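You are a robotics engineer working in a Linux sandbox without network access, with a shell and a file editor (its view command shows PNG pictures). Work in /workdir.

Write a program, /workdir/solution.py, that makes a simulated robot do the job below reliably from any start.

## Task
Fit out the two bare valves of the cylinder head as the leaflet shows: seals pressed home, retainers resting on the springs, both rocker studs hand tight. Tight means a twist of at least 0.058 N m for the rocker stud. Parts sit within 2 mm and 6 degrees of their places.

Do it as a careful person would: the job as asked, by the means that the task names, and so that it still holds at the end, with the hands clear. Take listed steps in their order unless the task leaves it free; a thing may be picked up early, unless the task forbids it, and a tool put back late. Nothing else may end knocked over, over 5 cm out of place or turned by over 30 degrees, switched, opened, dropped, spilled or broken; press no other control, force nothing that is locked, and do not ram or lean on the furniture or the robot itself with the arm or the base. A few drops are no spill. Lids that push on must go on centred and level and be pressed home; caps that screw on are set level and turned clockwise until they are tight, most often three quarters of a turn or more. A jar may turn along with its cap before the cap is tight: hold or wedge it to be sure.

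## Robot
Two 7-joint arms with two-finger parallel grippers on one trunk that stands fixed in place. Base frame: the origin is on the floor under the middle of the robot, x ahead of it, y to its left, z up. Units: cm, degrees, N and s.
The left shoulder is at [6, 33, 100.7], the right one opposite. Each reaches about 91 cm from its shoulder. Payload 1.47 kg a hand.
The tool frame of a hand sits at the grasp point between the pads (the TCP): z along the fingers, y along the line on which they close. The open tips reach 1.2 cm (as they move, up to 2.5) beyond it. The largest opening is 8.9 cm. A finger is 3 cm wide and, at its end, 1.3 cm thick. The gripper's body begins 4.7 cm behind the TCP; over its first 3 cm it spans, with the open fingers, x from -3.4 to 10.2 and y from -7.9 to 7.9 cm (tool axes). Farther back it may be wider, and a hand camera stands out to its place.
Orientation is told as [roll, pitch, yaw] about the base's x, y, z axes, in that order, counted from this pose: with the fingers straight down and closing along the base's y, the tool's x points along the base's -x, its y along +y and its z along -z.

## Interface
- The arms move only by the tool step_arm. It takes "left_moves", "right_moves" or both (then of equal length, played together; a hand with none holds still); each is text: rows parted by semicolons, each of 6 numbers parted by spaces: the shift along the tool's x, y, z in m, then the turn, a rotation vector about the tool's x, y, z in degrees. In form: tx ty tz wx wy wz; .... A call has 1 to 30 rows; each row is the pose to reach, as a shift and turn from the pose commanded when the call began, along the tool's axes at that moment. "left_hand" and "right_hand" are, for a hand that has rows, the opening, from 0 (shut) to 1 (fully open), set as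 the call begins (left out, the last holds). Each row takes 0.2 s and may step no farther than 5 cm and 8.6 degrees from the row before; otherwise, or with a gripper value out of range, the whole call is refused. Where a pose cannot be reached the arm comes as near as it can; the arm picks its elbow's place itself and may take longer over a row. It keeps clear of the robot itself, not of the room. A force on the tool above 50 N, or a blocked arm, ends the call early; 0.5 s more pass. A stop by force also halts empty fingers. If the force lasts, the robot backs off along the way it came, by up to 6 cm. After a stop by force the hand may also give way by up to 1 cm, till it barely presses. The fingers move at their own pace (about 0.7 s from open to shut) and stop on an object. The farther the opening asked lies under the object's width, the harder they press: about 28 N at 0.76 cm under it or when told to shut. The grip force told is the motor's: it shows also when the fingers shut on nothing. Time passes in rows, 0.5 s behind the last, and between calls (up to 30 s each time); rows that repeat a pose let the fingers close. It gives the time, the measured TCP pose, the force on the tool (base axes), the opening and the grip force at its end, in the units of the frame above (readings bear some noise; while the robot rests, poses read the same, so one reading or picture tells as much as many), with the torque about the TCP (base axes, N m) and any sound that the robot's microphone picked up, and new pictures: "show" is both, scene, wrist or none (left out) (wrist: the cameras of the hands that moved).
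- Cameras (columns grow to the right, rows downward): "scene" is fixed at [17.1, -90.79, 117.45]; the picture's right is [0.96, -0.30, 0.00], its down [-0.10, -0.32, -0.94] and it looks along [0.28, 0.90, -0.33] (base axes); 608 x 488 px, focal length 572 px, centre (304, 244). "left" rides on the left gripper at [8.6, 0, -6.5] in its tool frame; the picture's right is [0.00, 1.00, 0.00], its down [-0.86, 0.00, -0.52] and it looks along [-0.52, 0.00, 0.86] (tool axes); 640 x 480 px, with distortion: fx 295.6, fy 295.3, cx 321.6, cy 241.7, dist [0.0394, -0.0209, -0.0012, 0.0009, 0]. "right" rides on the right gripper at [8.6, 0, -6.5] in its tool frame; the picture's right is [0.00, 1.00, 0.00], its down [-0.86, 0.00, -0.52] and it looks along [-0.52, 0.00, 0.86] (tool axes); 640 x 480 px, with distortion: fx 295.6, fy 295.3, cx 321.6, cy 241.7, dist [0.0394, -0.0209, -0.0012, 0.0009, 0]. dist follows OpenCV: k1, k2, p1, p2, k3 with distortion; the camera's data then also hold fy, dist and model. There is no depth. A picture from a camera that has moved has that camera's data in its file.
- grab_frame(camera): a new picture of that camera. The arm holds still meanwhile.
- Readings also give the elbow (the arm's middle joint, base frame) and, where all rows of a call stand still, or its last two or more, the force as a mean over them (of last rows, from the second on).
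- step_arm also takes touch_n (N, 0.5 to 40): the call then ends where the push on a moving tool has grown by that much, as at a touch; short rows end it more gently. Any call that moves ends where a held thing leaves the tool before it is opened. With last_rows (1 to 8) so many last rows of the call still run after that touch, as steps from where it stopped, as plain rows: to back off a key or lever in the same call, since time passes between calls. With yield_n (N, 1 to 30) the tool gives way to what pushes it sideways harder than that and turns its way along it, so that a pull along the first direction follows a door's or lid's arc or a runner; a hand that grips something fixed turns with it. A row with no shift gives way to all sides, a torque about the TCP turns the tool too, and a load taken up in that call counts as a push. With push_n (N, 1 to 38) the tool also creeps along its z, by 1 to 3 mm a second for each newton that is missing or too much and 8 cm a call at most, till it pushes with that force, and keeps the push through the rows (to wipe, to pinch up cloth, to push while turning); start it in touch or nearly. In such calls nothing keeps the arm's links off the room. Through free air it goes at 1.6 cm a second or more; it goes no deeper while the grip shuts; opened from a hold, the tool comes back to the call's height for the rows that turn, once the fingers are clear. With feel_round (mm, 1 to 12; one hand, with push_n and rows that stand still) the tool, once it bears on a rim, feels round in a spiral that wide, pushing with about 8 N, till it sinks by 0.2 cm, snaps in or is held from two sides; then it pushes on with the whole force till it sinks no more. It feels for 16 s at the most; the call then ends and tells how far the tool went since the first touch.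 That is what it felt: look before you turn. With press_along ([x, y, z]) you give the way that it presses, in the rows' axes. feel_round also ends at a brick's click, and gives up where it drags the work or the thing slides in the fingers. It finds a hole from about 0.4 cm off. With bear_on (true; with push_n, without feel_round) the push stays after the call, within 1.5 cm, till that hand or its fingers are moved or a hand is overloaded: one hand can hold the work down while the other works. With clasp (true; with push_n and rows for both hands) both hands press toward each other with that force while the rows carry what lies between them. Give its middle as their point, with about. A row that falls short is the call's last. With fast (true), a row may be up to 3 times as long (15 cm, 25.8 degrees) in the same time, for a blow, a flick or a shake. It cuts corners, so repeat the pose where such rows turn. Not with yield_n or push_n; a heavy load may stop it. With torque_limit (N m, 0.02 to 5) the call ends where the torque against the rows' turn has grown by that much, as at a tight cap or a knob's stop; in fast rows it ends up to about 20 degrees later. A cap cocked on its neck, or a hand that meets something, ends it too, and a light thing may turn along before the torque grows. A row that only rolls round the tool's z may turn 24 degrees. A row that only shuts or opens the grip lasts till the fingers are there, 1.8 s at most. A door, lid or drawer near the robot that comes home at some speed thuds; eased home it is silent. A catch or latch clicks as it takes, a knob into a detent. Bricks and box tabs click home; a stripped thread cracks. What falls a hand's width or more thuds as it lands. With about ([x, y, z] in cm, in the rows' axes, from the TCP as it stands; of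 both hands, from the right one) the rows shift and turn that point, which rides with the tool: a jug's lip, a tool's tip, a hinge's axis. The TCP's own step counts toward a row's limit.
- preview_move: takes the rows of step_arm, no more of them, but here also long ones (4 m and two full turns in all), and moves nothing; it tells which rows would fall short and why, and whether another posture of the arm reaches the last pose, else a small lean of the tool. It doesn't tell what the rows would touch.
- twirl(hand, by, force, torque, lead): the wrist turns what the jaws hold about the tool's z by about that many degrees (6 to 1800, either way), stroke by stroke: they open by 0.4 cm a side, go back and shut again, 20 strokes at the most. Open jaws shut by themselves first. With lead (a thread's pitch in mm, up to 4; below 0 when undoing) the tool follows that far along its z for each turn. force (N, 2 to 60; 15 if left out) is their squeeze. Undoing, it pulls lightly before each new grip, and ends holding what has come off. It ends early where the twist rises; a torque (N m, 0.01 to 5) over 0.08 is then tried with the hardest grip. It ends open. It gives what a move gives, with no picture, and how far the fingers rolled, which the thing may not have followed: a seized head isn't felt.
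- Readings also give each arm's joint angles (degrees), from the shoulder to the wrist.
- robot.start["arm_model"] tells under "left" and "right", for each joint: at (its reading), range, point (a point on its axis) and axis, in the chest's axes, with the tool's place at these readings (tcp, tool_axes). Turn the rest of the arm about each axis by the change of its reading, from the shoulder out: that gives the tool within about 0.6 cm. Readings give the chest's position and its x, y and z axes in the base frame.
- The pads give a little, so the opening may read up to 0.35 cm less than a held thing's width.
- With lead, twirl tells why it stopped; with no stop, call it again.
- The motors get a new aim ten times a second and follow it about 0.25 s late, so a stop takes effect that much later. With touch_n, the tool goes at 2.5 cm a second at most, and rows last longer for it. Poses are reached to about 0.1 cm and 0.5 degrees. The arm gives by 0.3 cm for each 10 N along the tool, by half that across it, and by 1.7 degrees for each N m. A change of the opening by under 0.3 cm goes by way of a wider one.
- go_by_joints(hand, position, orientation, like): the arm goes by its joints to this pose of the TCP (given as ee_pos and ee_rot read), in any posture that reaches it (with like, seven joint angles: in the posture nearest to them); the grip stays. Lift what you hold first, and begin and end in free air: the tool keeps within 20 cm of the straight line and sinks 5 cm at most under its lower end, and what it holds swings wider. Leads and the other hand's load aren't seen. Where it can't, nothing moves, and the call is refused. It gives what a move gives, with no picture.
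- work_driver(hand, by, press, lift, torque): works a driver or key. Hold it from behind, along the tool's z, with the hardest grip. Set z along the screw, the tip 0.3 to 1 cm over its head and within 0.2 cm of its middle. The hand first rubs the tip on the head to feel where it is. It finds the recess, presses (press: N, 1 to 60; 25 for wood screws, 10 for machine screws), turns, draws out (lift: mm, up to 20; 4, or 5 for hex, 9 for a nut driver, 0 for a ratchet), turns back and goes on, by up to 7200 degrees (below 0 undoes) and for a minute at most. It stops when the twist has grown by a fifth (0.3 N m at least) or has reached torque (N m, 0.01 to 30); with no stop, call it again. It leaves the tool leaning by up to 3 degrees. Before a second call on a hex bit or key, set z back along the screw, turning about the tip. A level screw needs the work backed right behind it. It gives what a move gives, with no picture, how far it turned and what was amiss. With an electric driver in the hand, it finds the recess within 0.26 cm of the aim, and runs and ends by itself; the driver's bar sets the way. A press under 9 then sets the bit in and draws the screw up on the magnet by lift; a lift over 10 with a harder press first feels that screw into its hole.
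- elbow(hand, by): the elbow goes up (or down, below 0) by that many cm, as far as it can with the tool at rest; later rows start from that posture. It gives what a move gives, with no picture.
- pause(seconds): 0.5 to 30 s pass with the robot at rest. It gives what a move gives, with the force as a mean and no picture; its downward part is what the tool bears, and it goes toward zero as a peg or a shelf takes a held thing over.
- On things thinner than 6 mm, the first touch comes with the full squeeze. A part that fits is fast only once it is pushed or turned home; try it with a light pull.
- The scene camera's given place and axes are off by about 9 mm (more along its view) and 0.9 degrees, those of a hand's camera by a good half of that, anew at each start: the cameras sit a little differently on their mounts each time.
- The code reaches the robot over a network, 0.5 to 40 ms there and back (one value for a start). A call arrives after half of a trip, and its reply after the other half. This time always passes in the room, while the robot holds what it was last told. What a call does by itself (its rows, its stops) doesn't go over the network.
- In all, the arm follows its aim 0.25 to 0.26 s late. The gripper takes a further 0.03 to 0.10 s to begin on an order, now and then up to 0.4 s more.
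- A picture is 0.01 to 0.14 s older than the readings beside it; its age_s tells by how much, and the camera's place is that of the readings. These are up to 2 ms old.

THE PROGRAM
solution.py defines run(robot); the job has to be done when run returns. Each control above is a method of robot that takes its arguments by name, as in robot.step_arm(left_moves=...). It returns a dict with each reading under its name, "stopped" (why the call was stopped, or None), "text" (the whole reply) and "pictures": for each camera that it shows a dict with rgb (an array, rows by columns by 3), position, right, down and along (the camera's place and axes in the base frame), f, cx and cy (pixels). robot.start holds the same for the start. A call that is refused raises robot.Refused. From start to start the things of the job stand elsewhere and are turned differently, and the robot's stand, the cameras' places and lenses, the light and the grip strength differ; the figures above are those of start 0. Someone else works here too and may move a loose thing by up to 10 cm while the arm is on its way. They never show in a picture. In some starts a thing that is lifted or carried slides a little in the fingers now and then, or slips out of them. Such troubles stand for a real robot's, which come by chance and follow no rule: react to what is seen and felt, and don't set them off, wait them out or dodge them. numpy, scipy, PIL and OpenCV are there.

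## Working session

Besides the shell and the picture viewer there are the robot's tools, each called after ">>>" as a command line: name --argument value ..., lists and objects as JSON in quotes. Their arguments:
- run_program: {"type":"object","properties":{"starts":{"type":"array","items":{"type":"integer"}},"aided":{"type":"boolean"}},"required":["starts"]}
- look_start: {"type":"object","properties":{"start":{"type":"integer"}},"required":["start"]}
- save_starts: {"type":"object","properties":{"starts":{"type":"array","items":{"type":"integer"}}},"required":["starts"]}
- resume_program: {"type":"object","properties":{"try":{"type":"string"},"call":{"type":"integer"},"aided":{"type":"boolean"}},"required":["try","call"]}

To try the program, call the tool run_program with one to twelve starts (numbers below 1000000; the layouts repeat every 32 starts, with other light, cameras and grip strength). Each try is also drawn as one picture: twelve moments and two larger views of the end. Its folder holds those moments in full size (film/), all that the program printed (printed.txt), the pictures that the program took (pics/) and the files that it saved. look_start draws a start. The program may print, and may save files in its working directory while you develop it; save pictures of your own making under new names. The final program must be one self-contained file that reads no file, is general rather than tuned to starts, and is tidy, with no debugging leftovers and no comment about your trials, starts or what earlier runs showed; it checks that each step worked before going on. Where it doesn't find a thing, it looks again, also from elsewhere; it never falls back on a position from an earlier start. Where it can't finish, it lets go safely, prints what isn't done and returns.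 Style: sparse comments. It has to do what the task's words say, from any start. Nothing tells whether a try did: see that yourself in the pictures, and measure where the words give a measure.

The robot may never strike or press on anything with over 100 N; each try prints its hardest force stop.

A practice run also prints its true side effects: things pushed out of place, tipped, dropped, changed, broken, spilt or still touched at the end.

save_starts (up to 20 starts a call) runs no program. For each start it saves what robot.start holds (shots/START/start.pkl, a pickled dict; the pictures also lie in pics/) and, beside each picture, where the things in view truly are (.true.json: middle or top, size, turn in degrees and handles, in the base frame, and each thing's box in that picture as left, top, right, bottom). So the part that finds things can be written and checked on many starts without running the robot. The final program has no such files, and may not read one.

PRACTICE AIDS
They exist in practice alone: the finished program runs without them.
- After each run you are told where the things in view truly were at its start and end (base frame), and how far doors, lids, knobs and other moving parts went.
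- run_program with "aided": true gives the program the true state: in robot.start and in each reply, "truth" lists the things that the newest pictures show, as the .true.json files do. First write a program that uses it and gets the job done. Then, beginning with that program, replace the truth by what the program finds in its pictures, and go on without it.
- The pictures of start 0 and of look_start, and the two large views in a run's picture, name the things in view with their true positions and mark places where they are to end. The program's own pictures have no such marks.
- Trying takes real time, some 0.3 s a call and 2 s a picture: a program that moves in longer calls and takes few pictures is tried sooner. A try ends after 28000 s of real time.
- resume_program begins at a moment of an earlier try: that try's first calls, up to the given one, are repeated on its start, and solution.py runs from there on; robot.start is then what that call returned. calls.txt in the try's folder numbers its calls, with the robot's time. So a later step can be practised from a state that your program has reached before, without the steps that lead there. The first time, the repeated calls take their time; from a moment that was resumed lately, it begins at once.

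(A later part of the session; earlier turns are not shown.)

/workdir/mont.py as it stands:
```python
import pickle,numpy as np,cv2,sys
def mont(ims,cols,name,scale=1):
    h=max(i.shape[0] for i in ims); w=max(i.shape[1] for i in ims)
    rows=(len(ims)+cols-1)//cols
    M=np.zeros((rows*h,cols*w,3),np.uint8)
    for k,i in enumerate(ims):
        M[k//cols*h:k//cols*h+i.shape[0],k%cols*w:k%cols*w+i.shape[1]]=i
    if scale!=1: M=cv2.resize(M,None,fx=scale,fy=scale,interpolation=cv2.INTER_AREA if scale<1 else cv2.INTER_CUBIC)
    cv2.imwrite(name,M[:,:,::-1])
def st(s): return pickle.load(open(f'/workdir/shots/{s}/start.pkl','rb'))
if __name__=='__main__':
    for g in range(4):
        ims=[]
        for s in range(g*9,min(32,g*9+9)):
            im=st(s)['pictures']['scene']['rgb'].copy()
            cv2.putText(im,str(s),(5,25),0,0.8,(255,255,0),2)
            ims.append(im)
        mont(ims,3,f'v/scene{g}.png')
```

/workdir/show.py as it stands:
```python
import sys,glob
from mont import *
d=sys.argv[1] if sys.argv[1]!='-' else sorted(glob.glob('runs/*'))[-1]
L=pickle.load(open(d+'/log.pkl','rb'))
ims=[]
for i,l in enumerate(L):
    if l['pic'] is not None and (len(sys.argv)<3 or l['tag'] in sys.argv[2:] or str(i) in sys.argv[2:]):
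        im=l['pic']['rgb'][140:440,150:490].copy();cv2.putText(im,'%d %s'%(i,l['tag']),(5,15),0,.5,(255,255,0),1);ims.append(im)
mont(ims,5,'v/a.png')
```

```bash
cd /workdir; python3 show.py -; cat $(ls -d runs/*|tail -1)/printed.txt | egrep -v '^[0-9]+  \[|RESYNC' | sed -E 's/stopped in row [0-9]+ \(right hand\): //; s/; the commanded pose[^0-9]*//; s/the force on the tool changed by as much as was asked/TOUCH /;s/\[ *-?[0-9]+( +-?[0-9]+){6}\]//' | cut -c1-260
```

```text
4 down [ 37.9  -32.2   77.67] [37.93, -32.28, 77.76] [-0.3, 10.1, 180.0] None 12.3 F [-0.2, 0.7, -0.2] g 7.87 0.1  10.9
5 grip [ 37.9  -32.2   77.67] [37.93, -32.28, 77.77] [-0.3, 10.1, 180.0] None 13.9 F [-0.4, 0.5, 0.8] g 7.01 18.5  13.2
8 hover [59.8  -3.42 89.69] [59.6, -3.24, 89.68] [-0.3, 10.1, 179.9] None 19.5 F [-0.9, 0.0, -0.5] g 7.01 18.1  23.1
   TRUTH [([61.1, -3.3, 88.1], -89.0, 6)]
err [-0.1    0.115 -0.32 ]
9 fix [59.9  -3.53 90.01] [59.8, -3.43, 89.98] [-0.3, 10.1, 179.9] None 20.5 F [0.2, 0.9, -0.7] g 7.01 17.9  24.3
10 set [59.8  -3.42 88.73] [59.8, -3.42, 88.73] [-0.3, 10.1, 180.0] TOUCH 21.9 F [-0.3, -0.5, -0.5] g 7.01 17.6  27.5
   TRUTH [([61.1, -3.4, 87.2], -89.0, 1)]
11 open [59.8  -3.42 88.73] [59.8, -3.4, 88.74] [-0.3, 10.1, 180.0] None 23.3 F [-0.3, 0.6, 0.0] g 7.6 0.0  28.9
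12 after [59.8  -3.42 95.73] [59.72, -3.32, 95.66] [-0.3, 10.1, 180.0] None 24.4 F [-0.5, -0.2, -0.3] g 7.6 0.0  31.3
   TRUTH [([61.0, -3.3, 87.0], -89.0, 0)]
15 down [ 33.8  -19.1   79.08] [33.8, -19.16, 79.05] [0.2, -0.4, -150.1] None 30.1 F [0.2, 0.1, -0.3] g 2.58 0.1  36.4
16 grip [ 33.8  -19.1   79.08] [33.8, -19.16, 79.06] [0.2, -0.4, -150.1] None 31.6 F [0.1, 0.9, 0.6] g 0.95 22.8  38.8
19 hover [60.1  -5.78 93.4 ] [60.11, -5.67, 93.31] [0.3, -0.4, -150.2] None 37.0 F [0.3, 0.1, -0.4] g 0.95 23.4  47.4
   TRUTH [([60.2, -5.7, 90.2], -34.0, 0), ([33.8, -12.9, 75.9], 159.0, 0)]
err [ 0.1    0.085 -0.07 ]
20 fix [60.   -5.87 93.47] [60.14, -5.74, 93.5] [0.2, -0.3, -150.1] None 38.0 F [1.2, -0.6, -0.8] g 0.95 22.8  48.5
21 set [60.05 -5.83 92.37] [60.05, -5.83, 92.37] [0.2, -0.3, -150.1] TOUCH 39.3 F [0.2, 0.1, 0.8] g 0.95 22.7  51.0
   TRUTH [([60.1, -5.8, 89.3], -34.0, 0), ([33.8, -12.9, 75.9], 159.0, 0)]
22 feel [60.05 -5.83 92.37] [60.13, -5.82, 92.3] [0.2, 0.4, -150.2] None 56.5 F [-2.3, 0.0, 6.5] g 0.95 23.0  68.9
   TRUTH [([60.1, -5.8, 89.3], -36.0, 0), ([33.8, -12.9, 75.9], 159.0, 0)]
['the right tool went since the first touch: [0.07, 0.04, -0.07]']
['fingers rolled: 720.0', 'strokes: 6']
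23 twirl [60.11 -5.72 91.84] [60.11, -5.72, 91.84] [0.5, 0.2, -150.2] None 103.3 F [-0.1, 0.1, -0.5] g 1.54 0.1  116.0
24 tw [60.11 -5.72 91.84] [60.11, -5.72, 91.84] [0.5, 0.2, -150.2] None 104.2 F [-0.1, -0.3, 0.7] g 1.54 0.1  118.4
   TRUTH [([60.1, -5.8, 88.9], -36.0, 0), ([33.8, -12.9, 75.9], 159.0, 0)]
['fingers rolled: 720.0', 'strokes: 6']
25 twirl [60.03 -5.75 91.58] [60.03, -5.75, 91.58] [0.7, 0.5, -150.4] None 151.3 F [0.1, 0.1, 1.4] g 1.54 0.0  163.4
26 tw [60.03 -5.75 91.58] [60.03, -5.75, 91.58] [0.7, 0.5, -150.4] None 152.2 F [0.1, -0.3, -1.2] g 1.54 0.1  165.9
   TRUTH [([60.1, -5.8, 88.6], -38.0, 0), ([33.8, -12.9, 75.9], 159.0, 0)]
['fingers rolled: 661.0', 'strokes: 6', 'stopped: the twist at the wrist rose to the torque asked for']
27 twirl [59.97 -5.74 91.15] [59.97, -5.74, 91.15] [0.1, 0.5, 135.5] the twist at the wrist rose to the torque asked for 196.6 F [-0.6, -0.2, 0.4] g 1.54 0.0  217.5
28 tw [59.97 -5.74 91.15] [59.97, -5.74, 91.15] [0.1, 0.5, 135.4] None 197.5 F [-0.2, 0.8, 0.0] g 1.54 0.1  220.1
   TRUTH [([60.1, -5.8, 88.2], 33.0, 0), ([33.8, -12.9, 75.9], 159.0, 0)]
['fingers rolled: 2.0', 'strokes: 2', 'stopped: the twist at the wrist rose to the torque asked for']
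29 twirl [59.96 -5.73 91.16] [59.96, -5.73, 91.16] [0.1, 0.6, 132.0] the twist at the wrist rose to the torque asked for 207.8 F [-1.6, -0.1, 0.4] g 1.54 0.1  235.3
30 tw [59.96 -5.73 91.16] [59.96, -5.73, 91.16] [0.1, 0.6, 132.0] None 208.8 F [0.0, 0.3, -0.4] g 1.54 0.0  238.4
   TRUTH [([60.1, -5.8, 88.2], 33.0, 0), ([33.8, -12.9, 75.9], 159.0, 0)]
31 open [59.96 -5.73 91.16] [59.96, -5.73, 91.15] [0.1, 0.6, 132.0] None 210.5 F [-0.4, 0.5, -0.1] g 1.76 0.1  239.9
32 after [59.96 -5.73 98.16] [59.82, -5.92, 98.34] [0.1, 0.6, 132.0] None 211.8 F [-0.2, -0.3, 0.4] g 1.76 0.0  242.6
   TRUTH [([60.1, -5.8, 88.2], 33.0, 0), ([33.8, -12.9, 75.9], 159.0, 0)]
35 down [ 33.4  -13.13  79.01] [33.44, -13.02, 79.03] [-0.3, 18.2, -150.1] None 217.8 F [0.2, 0.5, -0.3] g 2.58 0.0  248.0
36 grip [ 33.4  -13.13  79.01] [33.44, -13.03, 79.03] [-0.3, 18.1, -150.1] None 219.3 F [0.8, 0.7, 0.2] g 0.93 23.1  249.8
39 hover [59.7  -1.27 93.33] [59.78, -1.25, 93.46] [-0.3, 18.2, -150.1] None 224.6 F [0.4, 0.1, -0.9] g 0.93 22.4  260.1
   TRUTH [([60.1, -5.8, 88.2], 33.0, 0), ([60.1, -1.0, 90.2], 161.0, 2)]
err [ 0.     0.045 -0.07 ]
40 fix [59.7  -1.32 93.4 ] [59.79, -1.25, 93.43] [-0.3, 18.1, -150.1] None 225.5 F [0.1, 0.3, -0.1] g 0.93 22.6  261.3
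41 set [59.76 -1.32 92.83] [59.76, -1.32, 92.83] [-0.3, 18.1, -150.1] TOUCH 226.7 F [-0.2, -0.1, 1.1] g 0.93 22.9  264.7
   TRUTH [([60.1, -5.8, 88.2], 33.0, 0), ([60.1, -1.0, 89.6], 161.0, 2)]
42 feel [59.68 -1.29 92.47] [59.68, -1.29, 92.47] [0.3, 18.6, -149.8] it sank and bears again, or is held from two sides233.8 F [2.0, 0.8, -0.6] g 0.95 22.2  279.8
   TRUTH [([60.1, -5.8, 88.2], 32.0, 0), ([60.1, -1.0, 89.3], 159.0, 0)]
['the right tool went since the first touch: [-0.12, -0.07, -0.38]', 'it sank and bears again, or is held from two sides
43 arc [59.65 -0.9  92.43] [59.73, -1.0, 92.57] [0.2, 18.1, 160.0] None 235.8 F [1.1, -0.6, 0.0] g 0.95 22.9  284.9
   torque [0.0, -0.02, -0.04]
   TRUTH [([60.1, -5.8, 88.2], 32.0, 0), ([60.1, -1.0, 89.3], 109.0, 0)]
45 arc [60.   -1.51 92.43] [59.95, -1.47, 92.59] [-0.1, 18.2, -100.3] None 239.9 F [0.7, -0.6, -0.7] g 1.76 0.0  288.8
   torque [-0.06, -0.01, -0.02]
47 arc [59.65 -0.9  92.39] [59.55, -0.83, 92.48] [0.1, 18.1, 159.8] None 244.0 F [-0.1, 0.4, 1.0] g 0.97 22.9  295.7
   torque [0.05, 0.02, 0.01]
   TRUTH [([60.1, -5.8, 88.2], 32.0, 0), ([60.1, -1.0, 89.2], 8.0, 0)]
49 arc [60.   -1.51 92.39] [60.04, -1.53, 92.41] [0.0, 18.0, -99.8] None 248.3 F [0.4, 0.3, -1.2] g 1.78 0.1  299.0
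   torque [-0.03, 0.0, -0.01]
51 arc [59.65 -0.9  92.35] [59.52, -0.9, 92.37] [0.1, 18.1, 159.8] None 252.4 F [1.3, 2.0, -0.5] g 0.91 23.1  307.0
   torque [-0.01, -0.01, 0.03]
   TRUTH [([60.1, -5.8, 88.2], 32.0, 0), ([60.1, -1.0, 89.2], -92.0, 0)]
53 arc [60.   -1.51 92.35] [59.97, -1.54, 92.45] [0.2, 18.2, -100.0] None 256.9 F [0.7, -0.3, -0.4] g 1.77 0.1  311.4
   torque [0.0, 0.0, 0.03]
55 arc [59.65 -0.9  92.31] [59.77, -0.9, 92.25] [0.1, 18.0, 160.0] None 259.4 F [3.6, 1.3, 0.3] g 0.95 23.7  316.2
   torque [0.03, 0.01, 0.02]
   TRUTH [([60.1, -5.8, 88.2], 32.0, 0), ([60.1, -1.0, 89.1], 168.0, 0)]
57 arc [60.   -1.51 92.31] [59.96, -1.65, 92.43] [0.0, 17.9, -99.8] None 262.4 F [-0.4, 0.1, 0.0] g 1.69 0.0  319.0
   torque [0.03, -0.01, -0.01]
59 arc [59.65 -0.9  92.27] [59.7, -0.81, 92.47] [0.0, 17.7, 159.8] None 264.9 F [-1.0, 0.7, -0.4] g 0.97 22.7  324.4
   torque [0.01, 0.02, -0.01]
   TRUTH [([60.1, -5.8, 88.2], 32.0, 0), ([60.1, -1.0, 89.1], 68.0, 0)]
61 arc [60.   -1.51 92.27] [60.04, -1.51, 92.29] [-0.1, 17.8, -99.9] None 267.5 F [1.1, 0.8, -0.2] g 1.78 0.1  326.8
   torque [0.04, 0.0, 0.03]
63 arc [59.65 -0.9  92.23] [59.57, -0.85, 92.27] [0.1, 17.7, 160.0] None 270.0 F [0.6, 0.3, 0.0] g 0.94 22.8  331.5
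   torque [0.0, 0.01, 0.04]
   TRUTH [([60.1, -5.8, 88.2], 32.0, 0), ([60.1, -1.0, 89.0], -32.0, 0)]
65 arc [60.   -1.51 92.23] [60.01, -1.5, 92.4] [0.0, 18.1, -100.0] None 272.6 F [0.1, -0.5, -0.7] g 1.75 0.0  333.5
   torque [0.01, -0.01, -0.01]
67 open [60.   -1.51 92.23] [59.97, -1.46, 92.36] [0.1, 18.1, -100.0] None 274.9 F [0.2, 0.4, -0.2] g 1.75 0.0  335.2
68 after [60.   -1.51 99.23] [59.98, -1.44, 99.48] [0.1, 18.1, -100.0] None 276.1 F [0.1, -0.3, -0.6] g 1.75 0.0  337.4
   TRUTH [([60.1, -5.8, 88.2], 32.0, 0), ([60.1, -1.0, 89.0], -32.0, 0)]
71 down [3.436e+01 5.000e-02 7.709e+01] [34.36, 0.05, 77.09] [0.1, 12.0, -150.1] TOUCH 281.5 F [-0.3, -0.4, 0.0] g 3.15 0.0  342.5
72 grip [3.436e+01 5.000e-02 7.709e+01] [34.28, -0.02, 77.12] [0.1, 12.0, -150.1] None 282.8 F [-0.1, -0.1, 0.2] g 0.93 0.1  343.5
75 hover [55.55 -5.76 92.82] [55.48, -5.77, 92.85] [0.1, 12.0, -150.1] None 287.8 F [0.0, 0.2, -0.1] g 0.93 0.1  348.8
   TRUTH [([34.0, 6.1, 73.7], 80.0, 0), ([34.3, -0.1, 73.7], -162.0, 0)]
err [-21.2     5.685 -16.87 ]
76 fix [ 73.07 -10.58 106.66] [73.07, -10.58, 106.66] [-0.1, 12.0, -149.8] None 289.8 F [0.5, -0.8, -0.5] g 0.93 0.2  351.1
77 set [ 73.07 -10.58 101.66] [73.05, -10.47, 101.69] [-0.1, 12.0, -149.9] None 292.6 F [0.0, -0.2, -0.7] g 0.93 0.1  354.4
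   TRUTH [([34.0, 6.1, 73.7], 80.0, 0), ([34.3, -0.1, 73.7], -162.0, 0)]
78 feel [ 72.97 -10.52  93.74] [72.97, -10.52, 93.74] [-0.1, 12.0, -149.9] None 305.1 F [0.2, 0.8, 0.0] g 0.93 0.1  365.8
   TRUTH [([34.0, 6.1, 73.7], 80.0, 0), ([34.3, -0.1, 73.7], -162.0, 0)]
[]
79 set [ 72.84 -10.59  89.45] [72.84, -10.59, 89.45] [-0.1, 11.9, -149.9] TOUCH 307.8 F [-0.8, 0.1, 0.3] g 0.93 0.2  369.2
   TRUTH [([34.0, 6.1, 73.7], 80.0, 0), ([34.3, -0.1, 73.7], -162.0, 0)]
80 feel [ 72.62 -10.7   88.37] [72.62, -10.7, 88.37] [0.3, 12.7, -150.2] it sank and bears again, or is held from two sides310.9 F [-0.9, 0.0, 0.6] g 0.88 0.1  373.7
   TRUTH [([34.0, 6.1, 73.7], 80.0, 0), ([34.3, -0.1, 73.7], -162.0, 0)]
['the right tool went since the first touch: [-0.34, 0.01, -0.86]', 'it sank and bears again, or is held from two sides
81 set [ 72.63 -10.71  88.32] [72.63, -10.71, 88.32] [0.3, 12.7, -150.2] TOUCH 311.9 F [-1.4, -0.7, 0.5] g 0.88 0.0  375.9
   TRUTH [([34.0, 6.1, 73.7], 80.0, 0), ([34.3, -0.1, 73.7], -162.0, 0)]
82 feel [ 72.62 -10.43  87.56] [72.62, -10.43, 87.56] [2.2, 12.3, -150.0] it sank and bears again, or is held from two sides314.9 F [-1.3, -0.1, 2.1] g 0.88 0.2  380.2
   TRUTH [([34.0, 6.1, 73.7], 80.0, 0), ([34.3, -0.1, 73.7], -162.0, 0)]
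['the right tool went since the first touch: [-0.06, 0.13, -0.72]', 'it sank and bears again, or is held from two sides
83 open [ 72.62 -10.43  87.56] [72.79, -10.58, 87.73] [2.0, 12.4, -149.9] None 316.2 F [-1.0, 0.5, 2.8] g 2.34 0.1  381.5
84 after [ 72.62 -10.43  94.56] [72.75, -10.71, 94.64] [2.0, 12.4, -149.9] None 317.4 F [0.5, 0.7, -0.5] g 2.34 0.0  383.7
   TRUTH [([34.0, 6.1, 73.7], 80.0, 0), ([34.3, -0.1, 73.7], -162.0, 0)]
```

View /workdir/v/a.png

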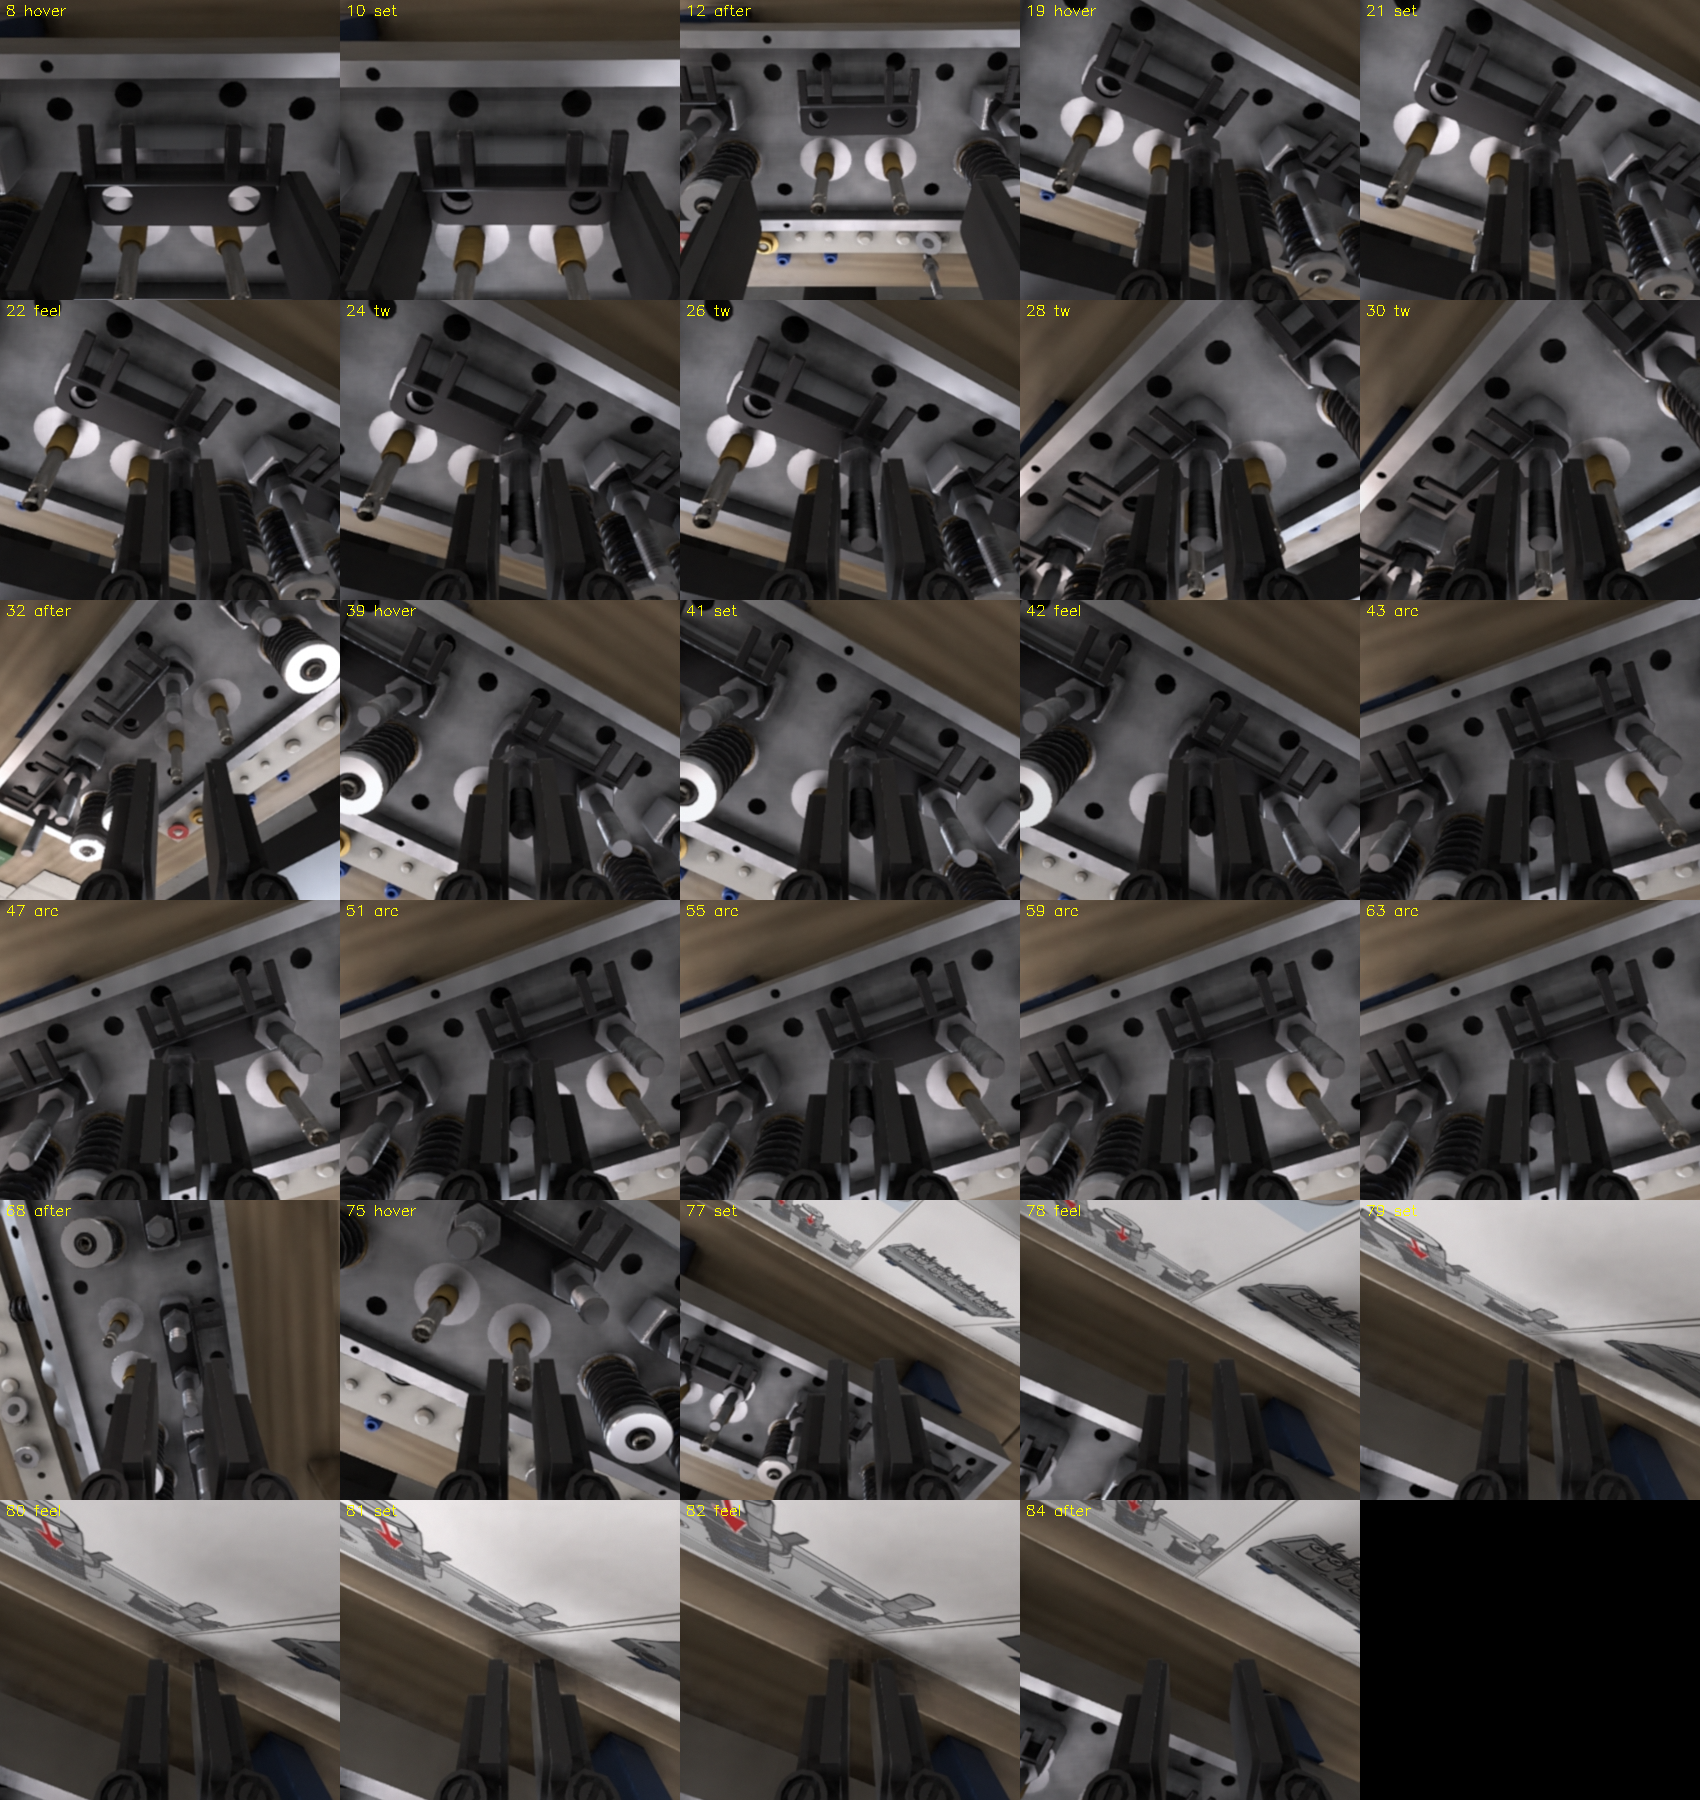

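```bash
cd /workdir; ls; cat geo.py; cat dev.py; cat solution.py
```

```text
__pycache__
an1.py
cams3.pkl
dev.py
g2.py
geo.py
mont.py
pics
rect.py
runs
sfm.py
shots
show.py
solution.py
start0
v
import numpy as np, cv2, pickle
from scipy.spatial.transform import Rotation as Rot
from scipy.optimize import least_squares
R0=np.diag([-1.,1,-1])
def rpy(r,p,y): return Rot.from_euler('xyz',[r,p,y],degrees=True).as_matrix()@R0
def rv(w): return cv2.Rodrigues(np.asarray(w,float))[0]
a=np.radians(31.17)
MR=np.array([[0,1,0],[-np.cos(a),0,-np.sin(a)],[-np.sin(a),0,np.cos(a)]]).T
MP=np.array([8.6,0,-6.5])
class Cam:
    def __init__(s,pic,C=None,A=None):
        s.rgb=pic['rgb'];s.f=np.array([pic['f'],pic.get('fy',pic['f'])]);s.c=np.array([pic['cx'],pic['cy']]);s.d=np.array(pic.get('dist',np.zeros(5)))
        s.C=np.array(pic['position']) if C is None else C
        s.A=np.array([pic['right'],pic['down'],pic['along']]).T if A is None else A
    def px(s,P):
        q=(np.asarray(P)-s.C)@s.A
        x=q[...,0]/q[...,2];y=q[...,1]/q[...,2];r=np.minimum(x*x+y*y,2.2);k1,k2,p1,p2,_=s.d
        k=1+k1*r+k2*r*r
        return np.stack([x*k+2*p1*x*y+p2*(r+2*x*x),y*k+p1*(r+2*y*y)+2*p2*x*y],-1)*s.f+s.c
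    def ray(s,uv):
        t=(np.asarray(uv,float)-s.c)/s.f;x,y=t[...,0],t[...,1];k1,k2,p1,p2,_=s.d
        for _ in range(6):
            r=x*x+y*y;k=1+k1*r+k2*r*r
            x,y=(t[...,0]-2*p1*x*y-p2*(r+2*x*x))/k,(t[...,1]-p1*(r+2*y*y)-2*p2*x*y)/k
        d=np.stack([x,y,np.ones_like(x)],-1)@s.A.T
        return d/np.linalg.norm(d,axis=-1,keepdims=True)
    def on(s,uv,val,ax=2):
        d=s.ray(uv);return s.C+d*((val-s.C[ax])/d[...,ax])[...,None]
def spots(rgb):
    g=cv2.cvtColor(rgb,cv2.COLOR_RGB2GRAY).astype(np.float32)
    out=[]
    bg=cv2.morphologyEx(cv2.GaussianBlur(g,(0,0),1),cv2.MORPH_CLOSE,np.ones((41,41),np.uint8))
    m=((g+3)<0.5*(bg+3)).astype(np.uint8)
    cs,_=cv2.findContours(m,cv2.RETR_LIST,cv2.CHAIN_APPROX_NONE)
    for c in cs:
        if len(c)<8 or len(c)>160: continue
        A=cv2.contourArea(c)
        if A<6: continue
        (x,y),(w,h),t=cv2.fitEllipse(c)
        if not(0.88<A/(np.pi*w*h/4+1e-9)<1.1) or min(w,h)<0.3*max(w,h): continue
        r=int(max(w,h)/2+5);x0,y0=int(round(x)),int(round(y))
        if x0<r or y0<r or x0+r>=g.shape[1] or y0+r>=g.shape[0]: continue
        P=g[y0-r:y0+r+1,x0-r:x0+r+1];Y,X=np.mgrid[y0-r:y0+r+1,x0-r:x0+r+1]
        t=np.radians(t);u=(X-x)*np.cos(t)+(Y-y)*np.sin(t);v=-(X-x)*np.sin(t)+(Y-y)*np.cos(t)
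        e=lambda k:(u/(w/2+k))**2+(v/(h/2+k))**2<1
        ring=e(4)&~e(2.2);inner=e(-0.2*min(w,h))
        if not inner.any(): continue
        hi=np.median(P[ring]);lo=np.median(P[inner])
        if lo>0.55*hi or np.percentile(P[ring],5)<0.6*hi: continue
        W=np.clip((hi*0.8+lo*0.2-P)/(0.6*(hi-lo)),0,1)*e(2.2)
        out.append([(W*X).sum()/W.sum(),(W*Y).sum()/W.sum(),max(w,h)/2+0.5,np.sqrt(W.sum()/np.pi)])
    return np.array(out).reshape(-1,4)
# head frame: origin on deck, on the valve line, mid length
H=[]
for y in (-23.48,-16.49,-5.795,5.795,16.49,23.48): H.append((-8.165,y,-3.5,.63))
for y in (-10.985,10.985): H+= [(-5.075,y,1.06,.29),(8.92,y,1.06,.29)]
for y in (-22.33,-11.165,0,11.165,22.33): H.append((-2.59,y,0,.63))
for y in (-11.17,0,11.17): H.append((6.595,y,0,.62))
for y in (3.215,7.955): H.append((4.6,y,2.2,.53))
H=np.array(H)
def locate(cam,sp,z0=84.12):
    best=(0,None)
    Q={z:cam.on(sp[:,:2],z0+z) for z in set(H[:,2])}
    ok={}
    for a,h in enumerate(H):
        r=sp[:,2]/295*((Q[h[2]]-cam.C)@cam.A[:,2])
        ok[a]=(r>0.6*h[3])&(r<1.6*h[3])
    for yaw in np.radians(np.arange(-20,21,1.5)):
        R=rv([0,0,yaw])
        T=np.concatenate([(Q[h[2]][ok[a]]-R@h[:3])[:,:2] for a,h in enumerate(H)])
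        if not len(T): continue
        w=np.exp(-((T[:,None]-T)**2).sum(-1)/2/0.6**2);s=w.sum(1);j=s.argmax()
        if s[j]>best[0]: best=(s[j],w[j]@T/s[j],np.degrees(yaw))
    return best
import numpy as np, pickle, os, time, json
from scipy.spatial.transform import Rotation as Rot
R0=np.diag([-1.,1,-1])
def rpy(r,p,y): return Rot.from_euler('xyz',[r,p,y],degrees=True).as_matrix()@R0
LOG=[]
def save():
    pickle.dump(LOG,open('log.pkl','wb'))
class Arm:
    def __init__(s,robot,side):
        s.r=robot;s.side=side
        s.p=np.array(robot.start[side+'_ee_pos']);s.R=rpy(*robot.start[side+'_ee_rot'])
    def rec(s,o,tag):
        S=s.side
        LOG.append(dict(tag=tag,side=S,p=s.p.copy(),R=s.R.copy(),o={k:v for k,v in o.items() if k not in('text','pictures')},pic=o.get('pictures',{}).get(S),scene=o.get('pictures',{}).get('scene')))
        print(len(LOG)-1,tag,np.round(s.p,2),o[S+'_ee_pos'],o[S+'_ee_rot'],o['stopped'],o['t'],'F',o[S+'_force'],'g',o[S+'_finger_gap'],o[S+'_finger_force'],np.round(o[S+'_joint angles']).astype(int),'%.1f'%(time.time()-T0))
    def go(s,p,R=None,hand=None,tag='',step=4,hold=1,**kw):
        p=np.array(p,float); R=s.R if R is None else R
        d=s.R.T@(p-s.p); w=Rot.from_matrix(s.R.T@R).as_rotvec(degrees=True)
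        n=int(max(1,np.ceil(np.linalg.norm(d)/step),np.ceil(np.linalg.norm(w)/8)))
        rows=['%.5f %.5f %.5f %.3f %.3f %.3f'%(*(d*k/n/100),*(w*k/n)) for k in list(range(1,n+1))+[n]*hold]
        a={s.side+'_moves':';'.join(rows)}
        if hand is not None:a[s.side+'_hand']=hand
        o=s.r.step_arm(**a,**kw)
        s.p=p;s.R=R
        if o['stopped'] or np.linalg.norm(o[s.side+'_ee_pos']-p)>0.6: print('RESYNC',p,[x for x in o['text'].split('\n') if not x.startswith(('left','right','chest','t:'))]);s.sync(o)
        s.rec(o,tag)
        return o
    def sync(s,o):
        s.p=np.array(o[s.side+'_ee_pos']);s.R=rpy(*o[s.side+'_ee_rot'])
    def look(s,target,dist,yaw,pitch,roll=0,zmin=0,ang=0,**kw):
        R=Rot.from_euler('z',yaw,degrees=True).as_matrix()@rpy(roll,pitch,0)
        a=np.radians(31.2+ang); ray=R@[-np.sin(a),0,np.cos(a)]
        p=np.array(target)-ray*dist-R@[8.6,0,-6.5]
        if p[2]<zmin: p=p-ray*(zmin-p[2])/-ray[2]
        return s.go(p,R,show='wrist',**kw)
T0=time.time()
def yt(y,t): return Rot.from_euler('z',y,degrees=True).as_matrix()@rpy(0,t,0)
def ext(g): return np.sqrt(5.5**2-(g/2-.9)**2)-3.004
def extra(o): return [x for x in o['text'].split('\n') if not x.startswith(('left','right','chest','t:','pictures'))]
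def tr(o,name):
    print('   TRUTH',[(t['centre'],t.get('yaw'),t.get('tilt')) for t in o.get('truth',[]) if name in t['name']])
import sys; sys.path.insert(0,'/workdir')
from dev import *
Z=np.array([0,0,1.])
def run(robot):
    L=Arm(robot,'left');A=Arm(robot,'right')
    L.go([25,58,114],rpy(0,0,0))
    A.go([40,-20,102],yt(-85,5))
    O=np.array([55.5,-9.0,84.12])
    def near(o,name,p): 
        T=[t for t in o['truth'] if name in t['name']]
        return min(T,key=lambda t:np.linalg.norm(np.array(t['centre'])-p))
    def pick(name,P,w,c,R,op=.9):
        o=A.go(P-R@c+Z*16,R,hand=(w+op)/8.9)
        A.go(P-R@c+Z*2.5,R)
        A.go(P-R@c,R,touch_n=4,tag='down')
        A.go(A.p,R,hand=(w-.8)/8.9,hold=3,tag='grip')
        A.go(P-R@c+Z*20,R)
    def hover(name,T,c,R,dz,off):
        A.go(T-R@c+Z*(dz+5),R)
        o=A.go(T-R@c+Z*dz,R,show='wrist',tag='hover');tr(o,name)
        e=np.array(near(o,name,T+Z*dz)['centre'])-(T+off+Z*dz);print('err',e)
        A.go(A.p-e,R,tag='fix')
    def feel(name,R,push=6,r=3):
        o=A.go(A.p,R,hold=1,push_n=push,feel_round=r,press_along=list(R.T@-Z),tag='feel',show='wrist');tr(o,name);print(extra(o));A.sync(o)
    def leave(name,w):
        A.go(A.p,hand=(w+.6)/8.9,hold=2,tag='open')
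        o=A.go(A.p+Z*7,show='wrist',tag='after');tr(o,name)
    R=yt(-180,10);c=np.array([0,0,ext(7)-.1])
    pick('plate',np.array([38.2,-32.2,75.95]),7,c,R)
    T=O+[4.6,5.585,2.35];hover('plate',T,c,R,1.5,np.array([1.1,0,.45]))
    o=A.go(A.p-Z*2,touch_n=2,tag='set',show='wrist');tr(o,'plate');leave('plate',7)
    for P,y,t in (([33.8,-19.1,77.6],3.215,0),([33.8,-12.9,77.6],7.955,18)):
        R=yt(-150,t);c=np.array([0,0,ext(1)-1])
        pick('stud',np.array(P),.95,c,R,1.6)
        T=O+[4.6,y,2.2+4.6];hover('stud',T,c,R,1.0,Z*-1.65)
        o=A.go(A.p-Z*2,touch_n=2,tag='set',show='wrist');tr(o,'stud');feel('stud',R)
        if t==0:
            for k in range(4):
                o=robot.twirl(hand='right',by=720,force=20,lead=1.5,torque=0.075);print(extra(o));A.sync(o);A.rec(o,'twirl')
                o=A.go(A.p,show='wrist',tag='tw');tr(o,'stud')
        else:
            C=A.p+R@c
            def arc(y0,y1,dz,step,hand,**k):
                n=int(np.ceil(abs(y1-y0)/step));rows=[]
                for i in list(range(1,n+1))+[n]:
                    R1=yt(y0+(y1-y0)*i/n,t);p=C+Z*dz*i/n-R1@c
                    rows.append('%.5f %.5f %.5f %.3f %.3f %.3f'%(*(A.R.T@(p-A.p)/100),*Rot.from_matrix(A.R.T@R1).as_rotvec(degrees=True)))
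                o=robot.step_arm(right_moves=';'.join(rows),**k);A.p=p;A.R=R1
                if o['stopped']:A.sync(o)
                A.rec(o,'arc');print('   torque',o['right_torque']);return o
            y0=-150
            for k in range(6):
                fast=dict(fast=True) if k>2 else {}
                o=arc(y0,-200,-.04,25 if fast else 8.5,None,show='wrist',**fast);tr(o,'stud');C=C-Z*.04
                A.go(A.p,hand=1.75/8.9,hold=0)
                arc(-200,-100,0,25 if fast else 8.5,None,**fast);y0=-100
                A.go(A.p,hand=0,hold=0)
        leave('stud',1.2)
    R=yt(-150,12);c=np.array([-.5,0,ext(1.8)-.4])
    pick('seal',np.array([34.3,-.1,73.85]),1.76,c,R,1.4)
    T=O+[0,3.215,.85];hover('seal',T,c,R,5.7,Z*-.1)
    for k in range(3):
        o=A.go(A.p-Z*5,touch_n=2,tag='set',show='wrist');tr(o,'seal');feel('seal',R,push=(6,6,25)[k])
    leave('seal',1.8)
    save()
```

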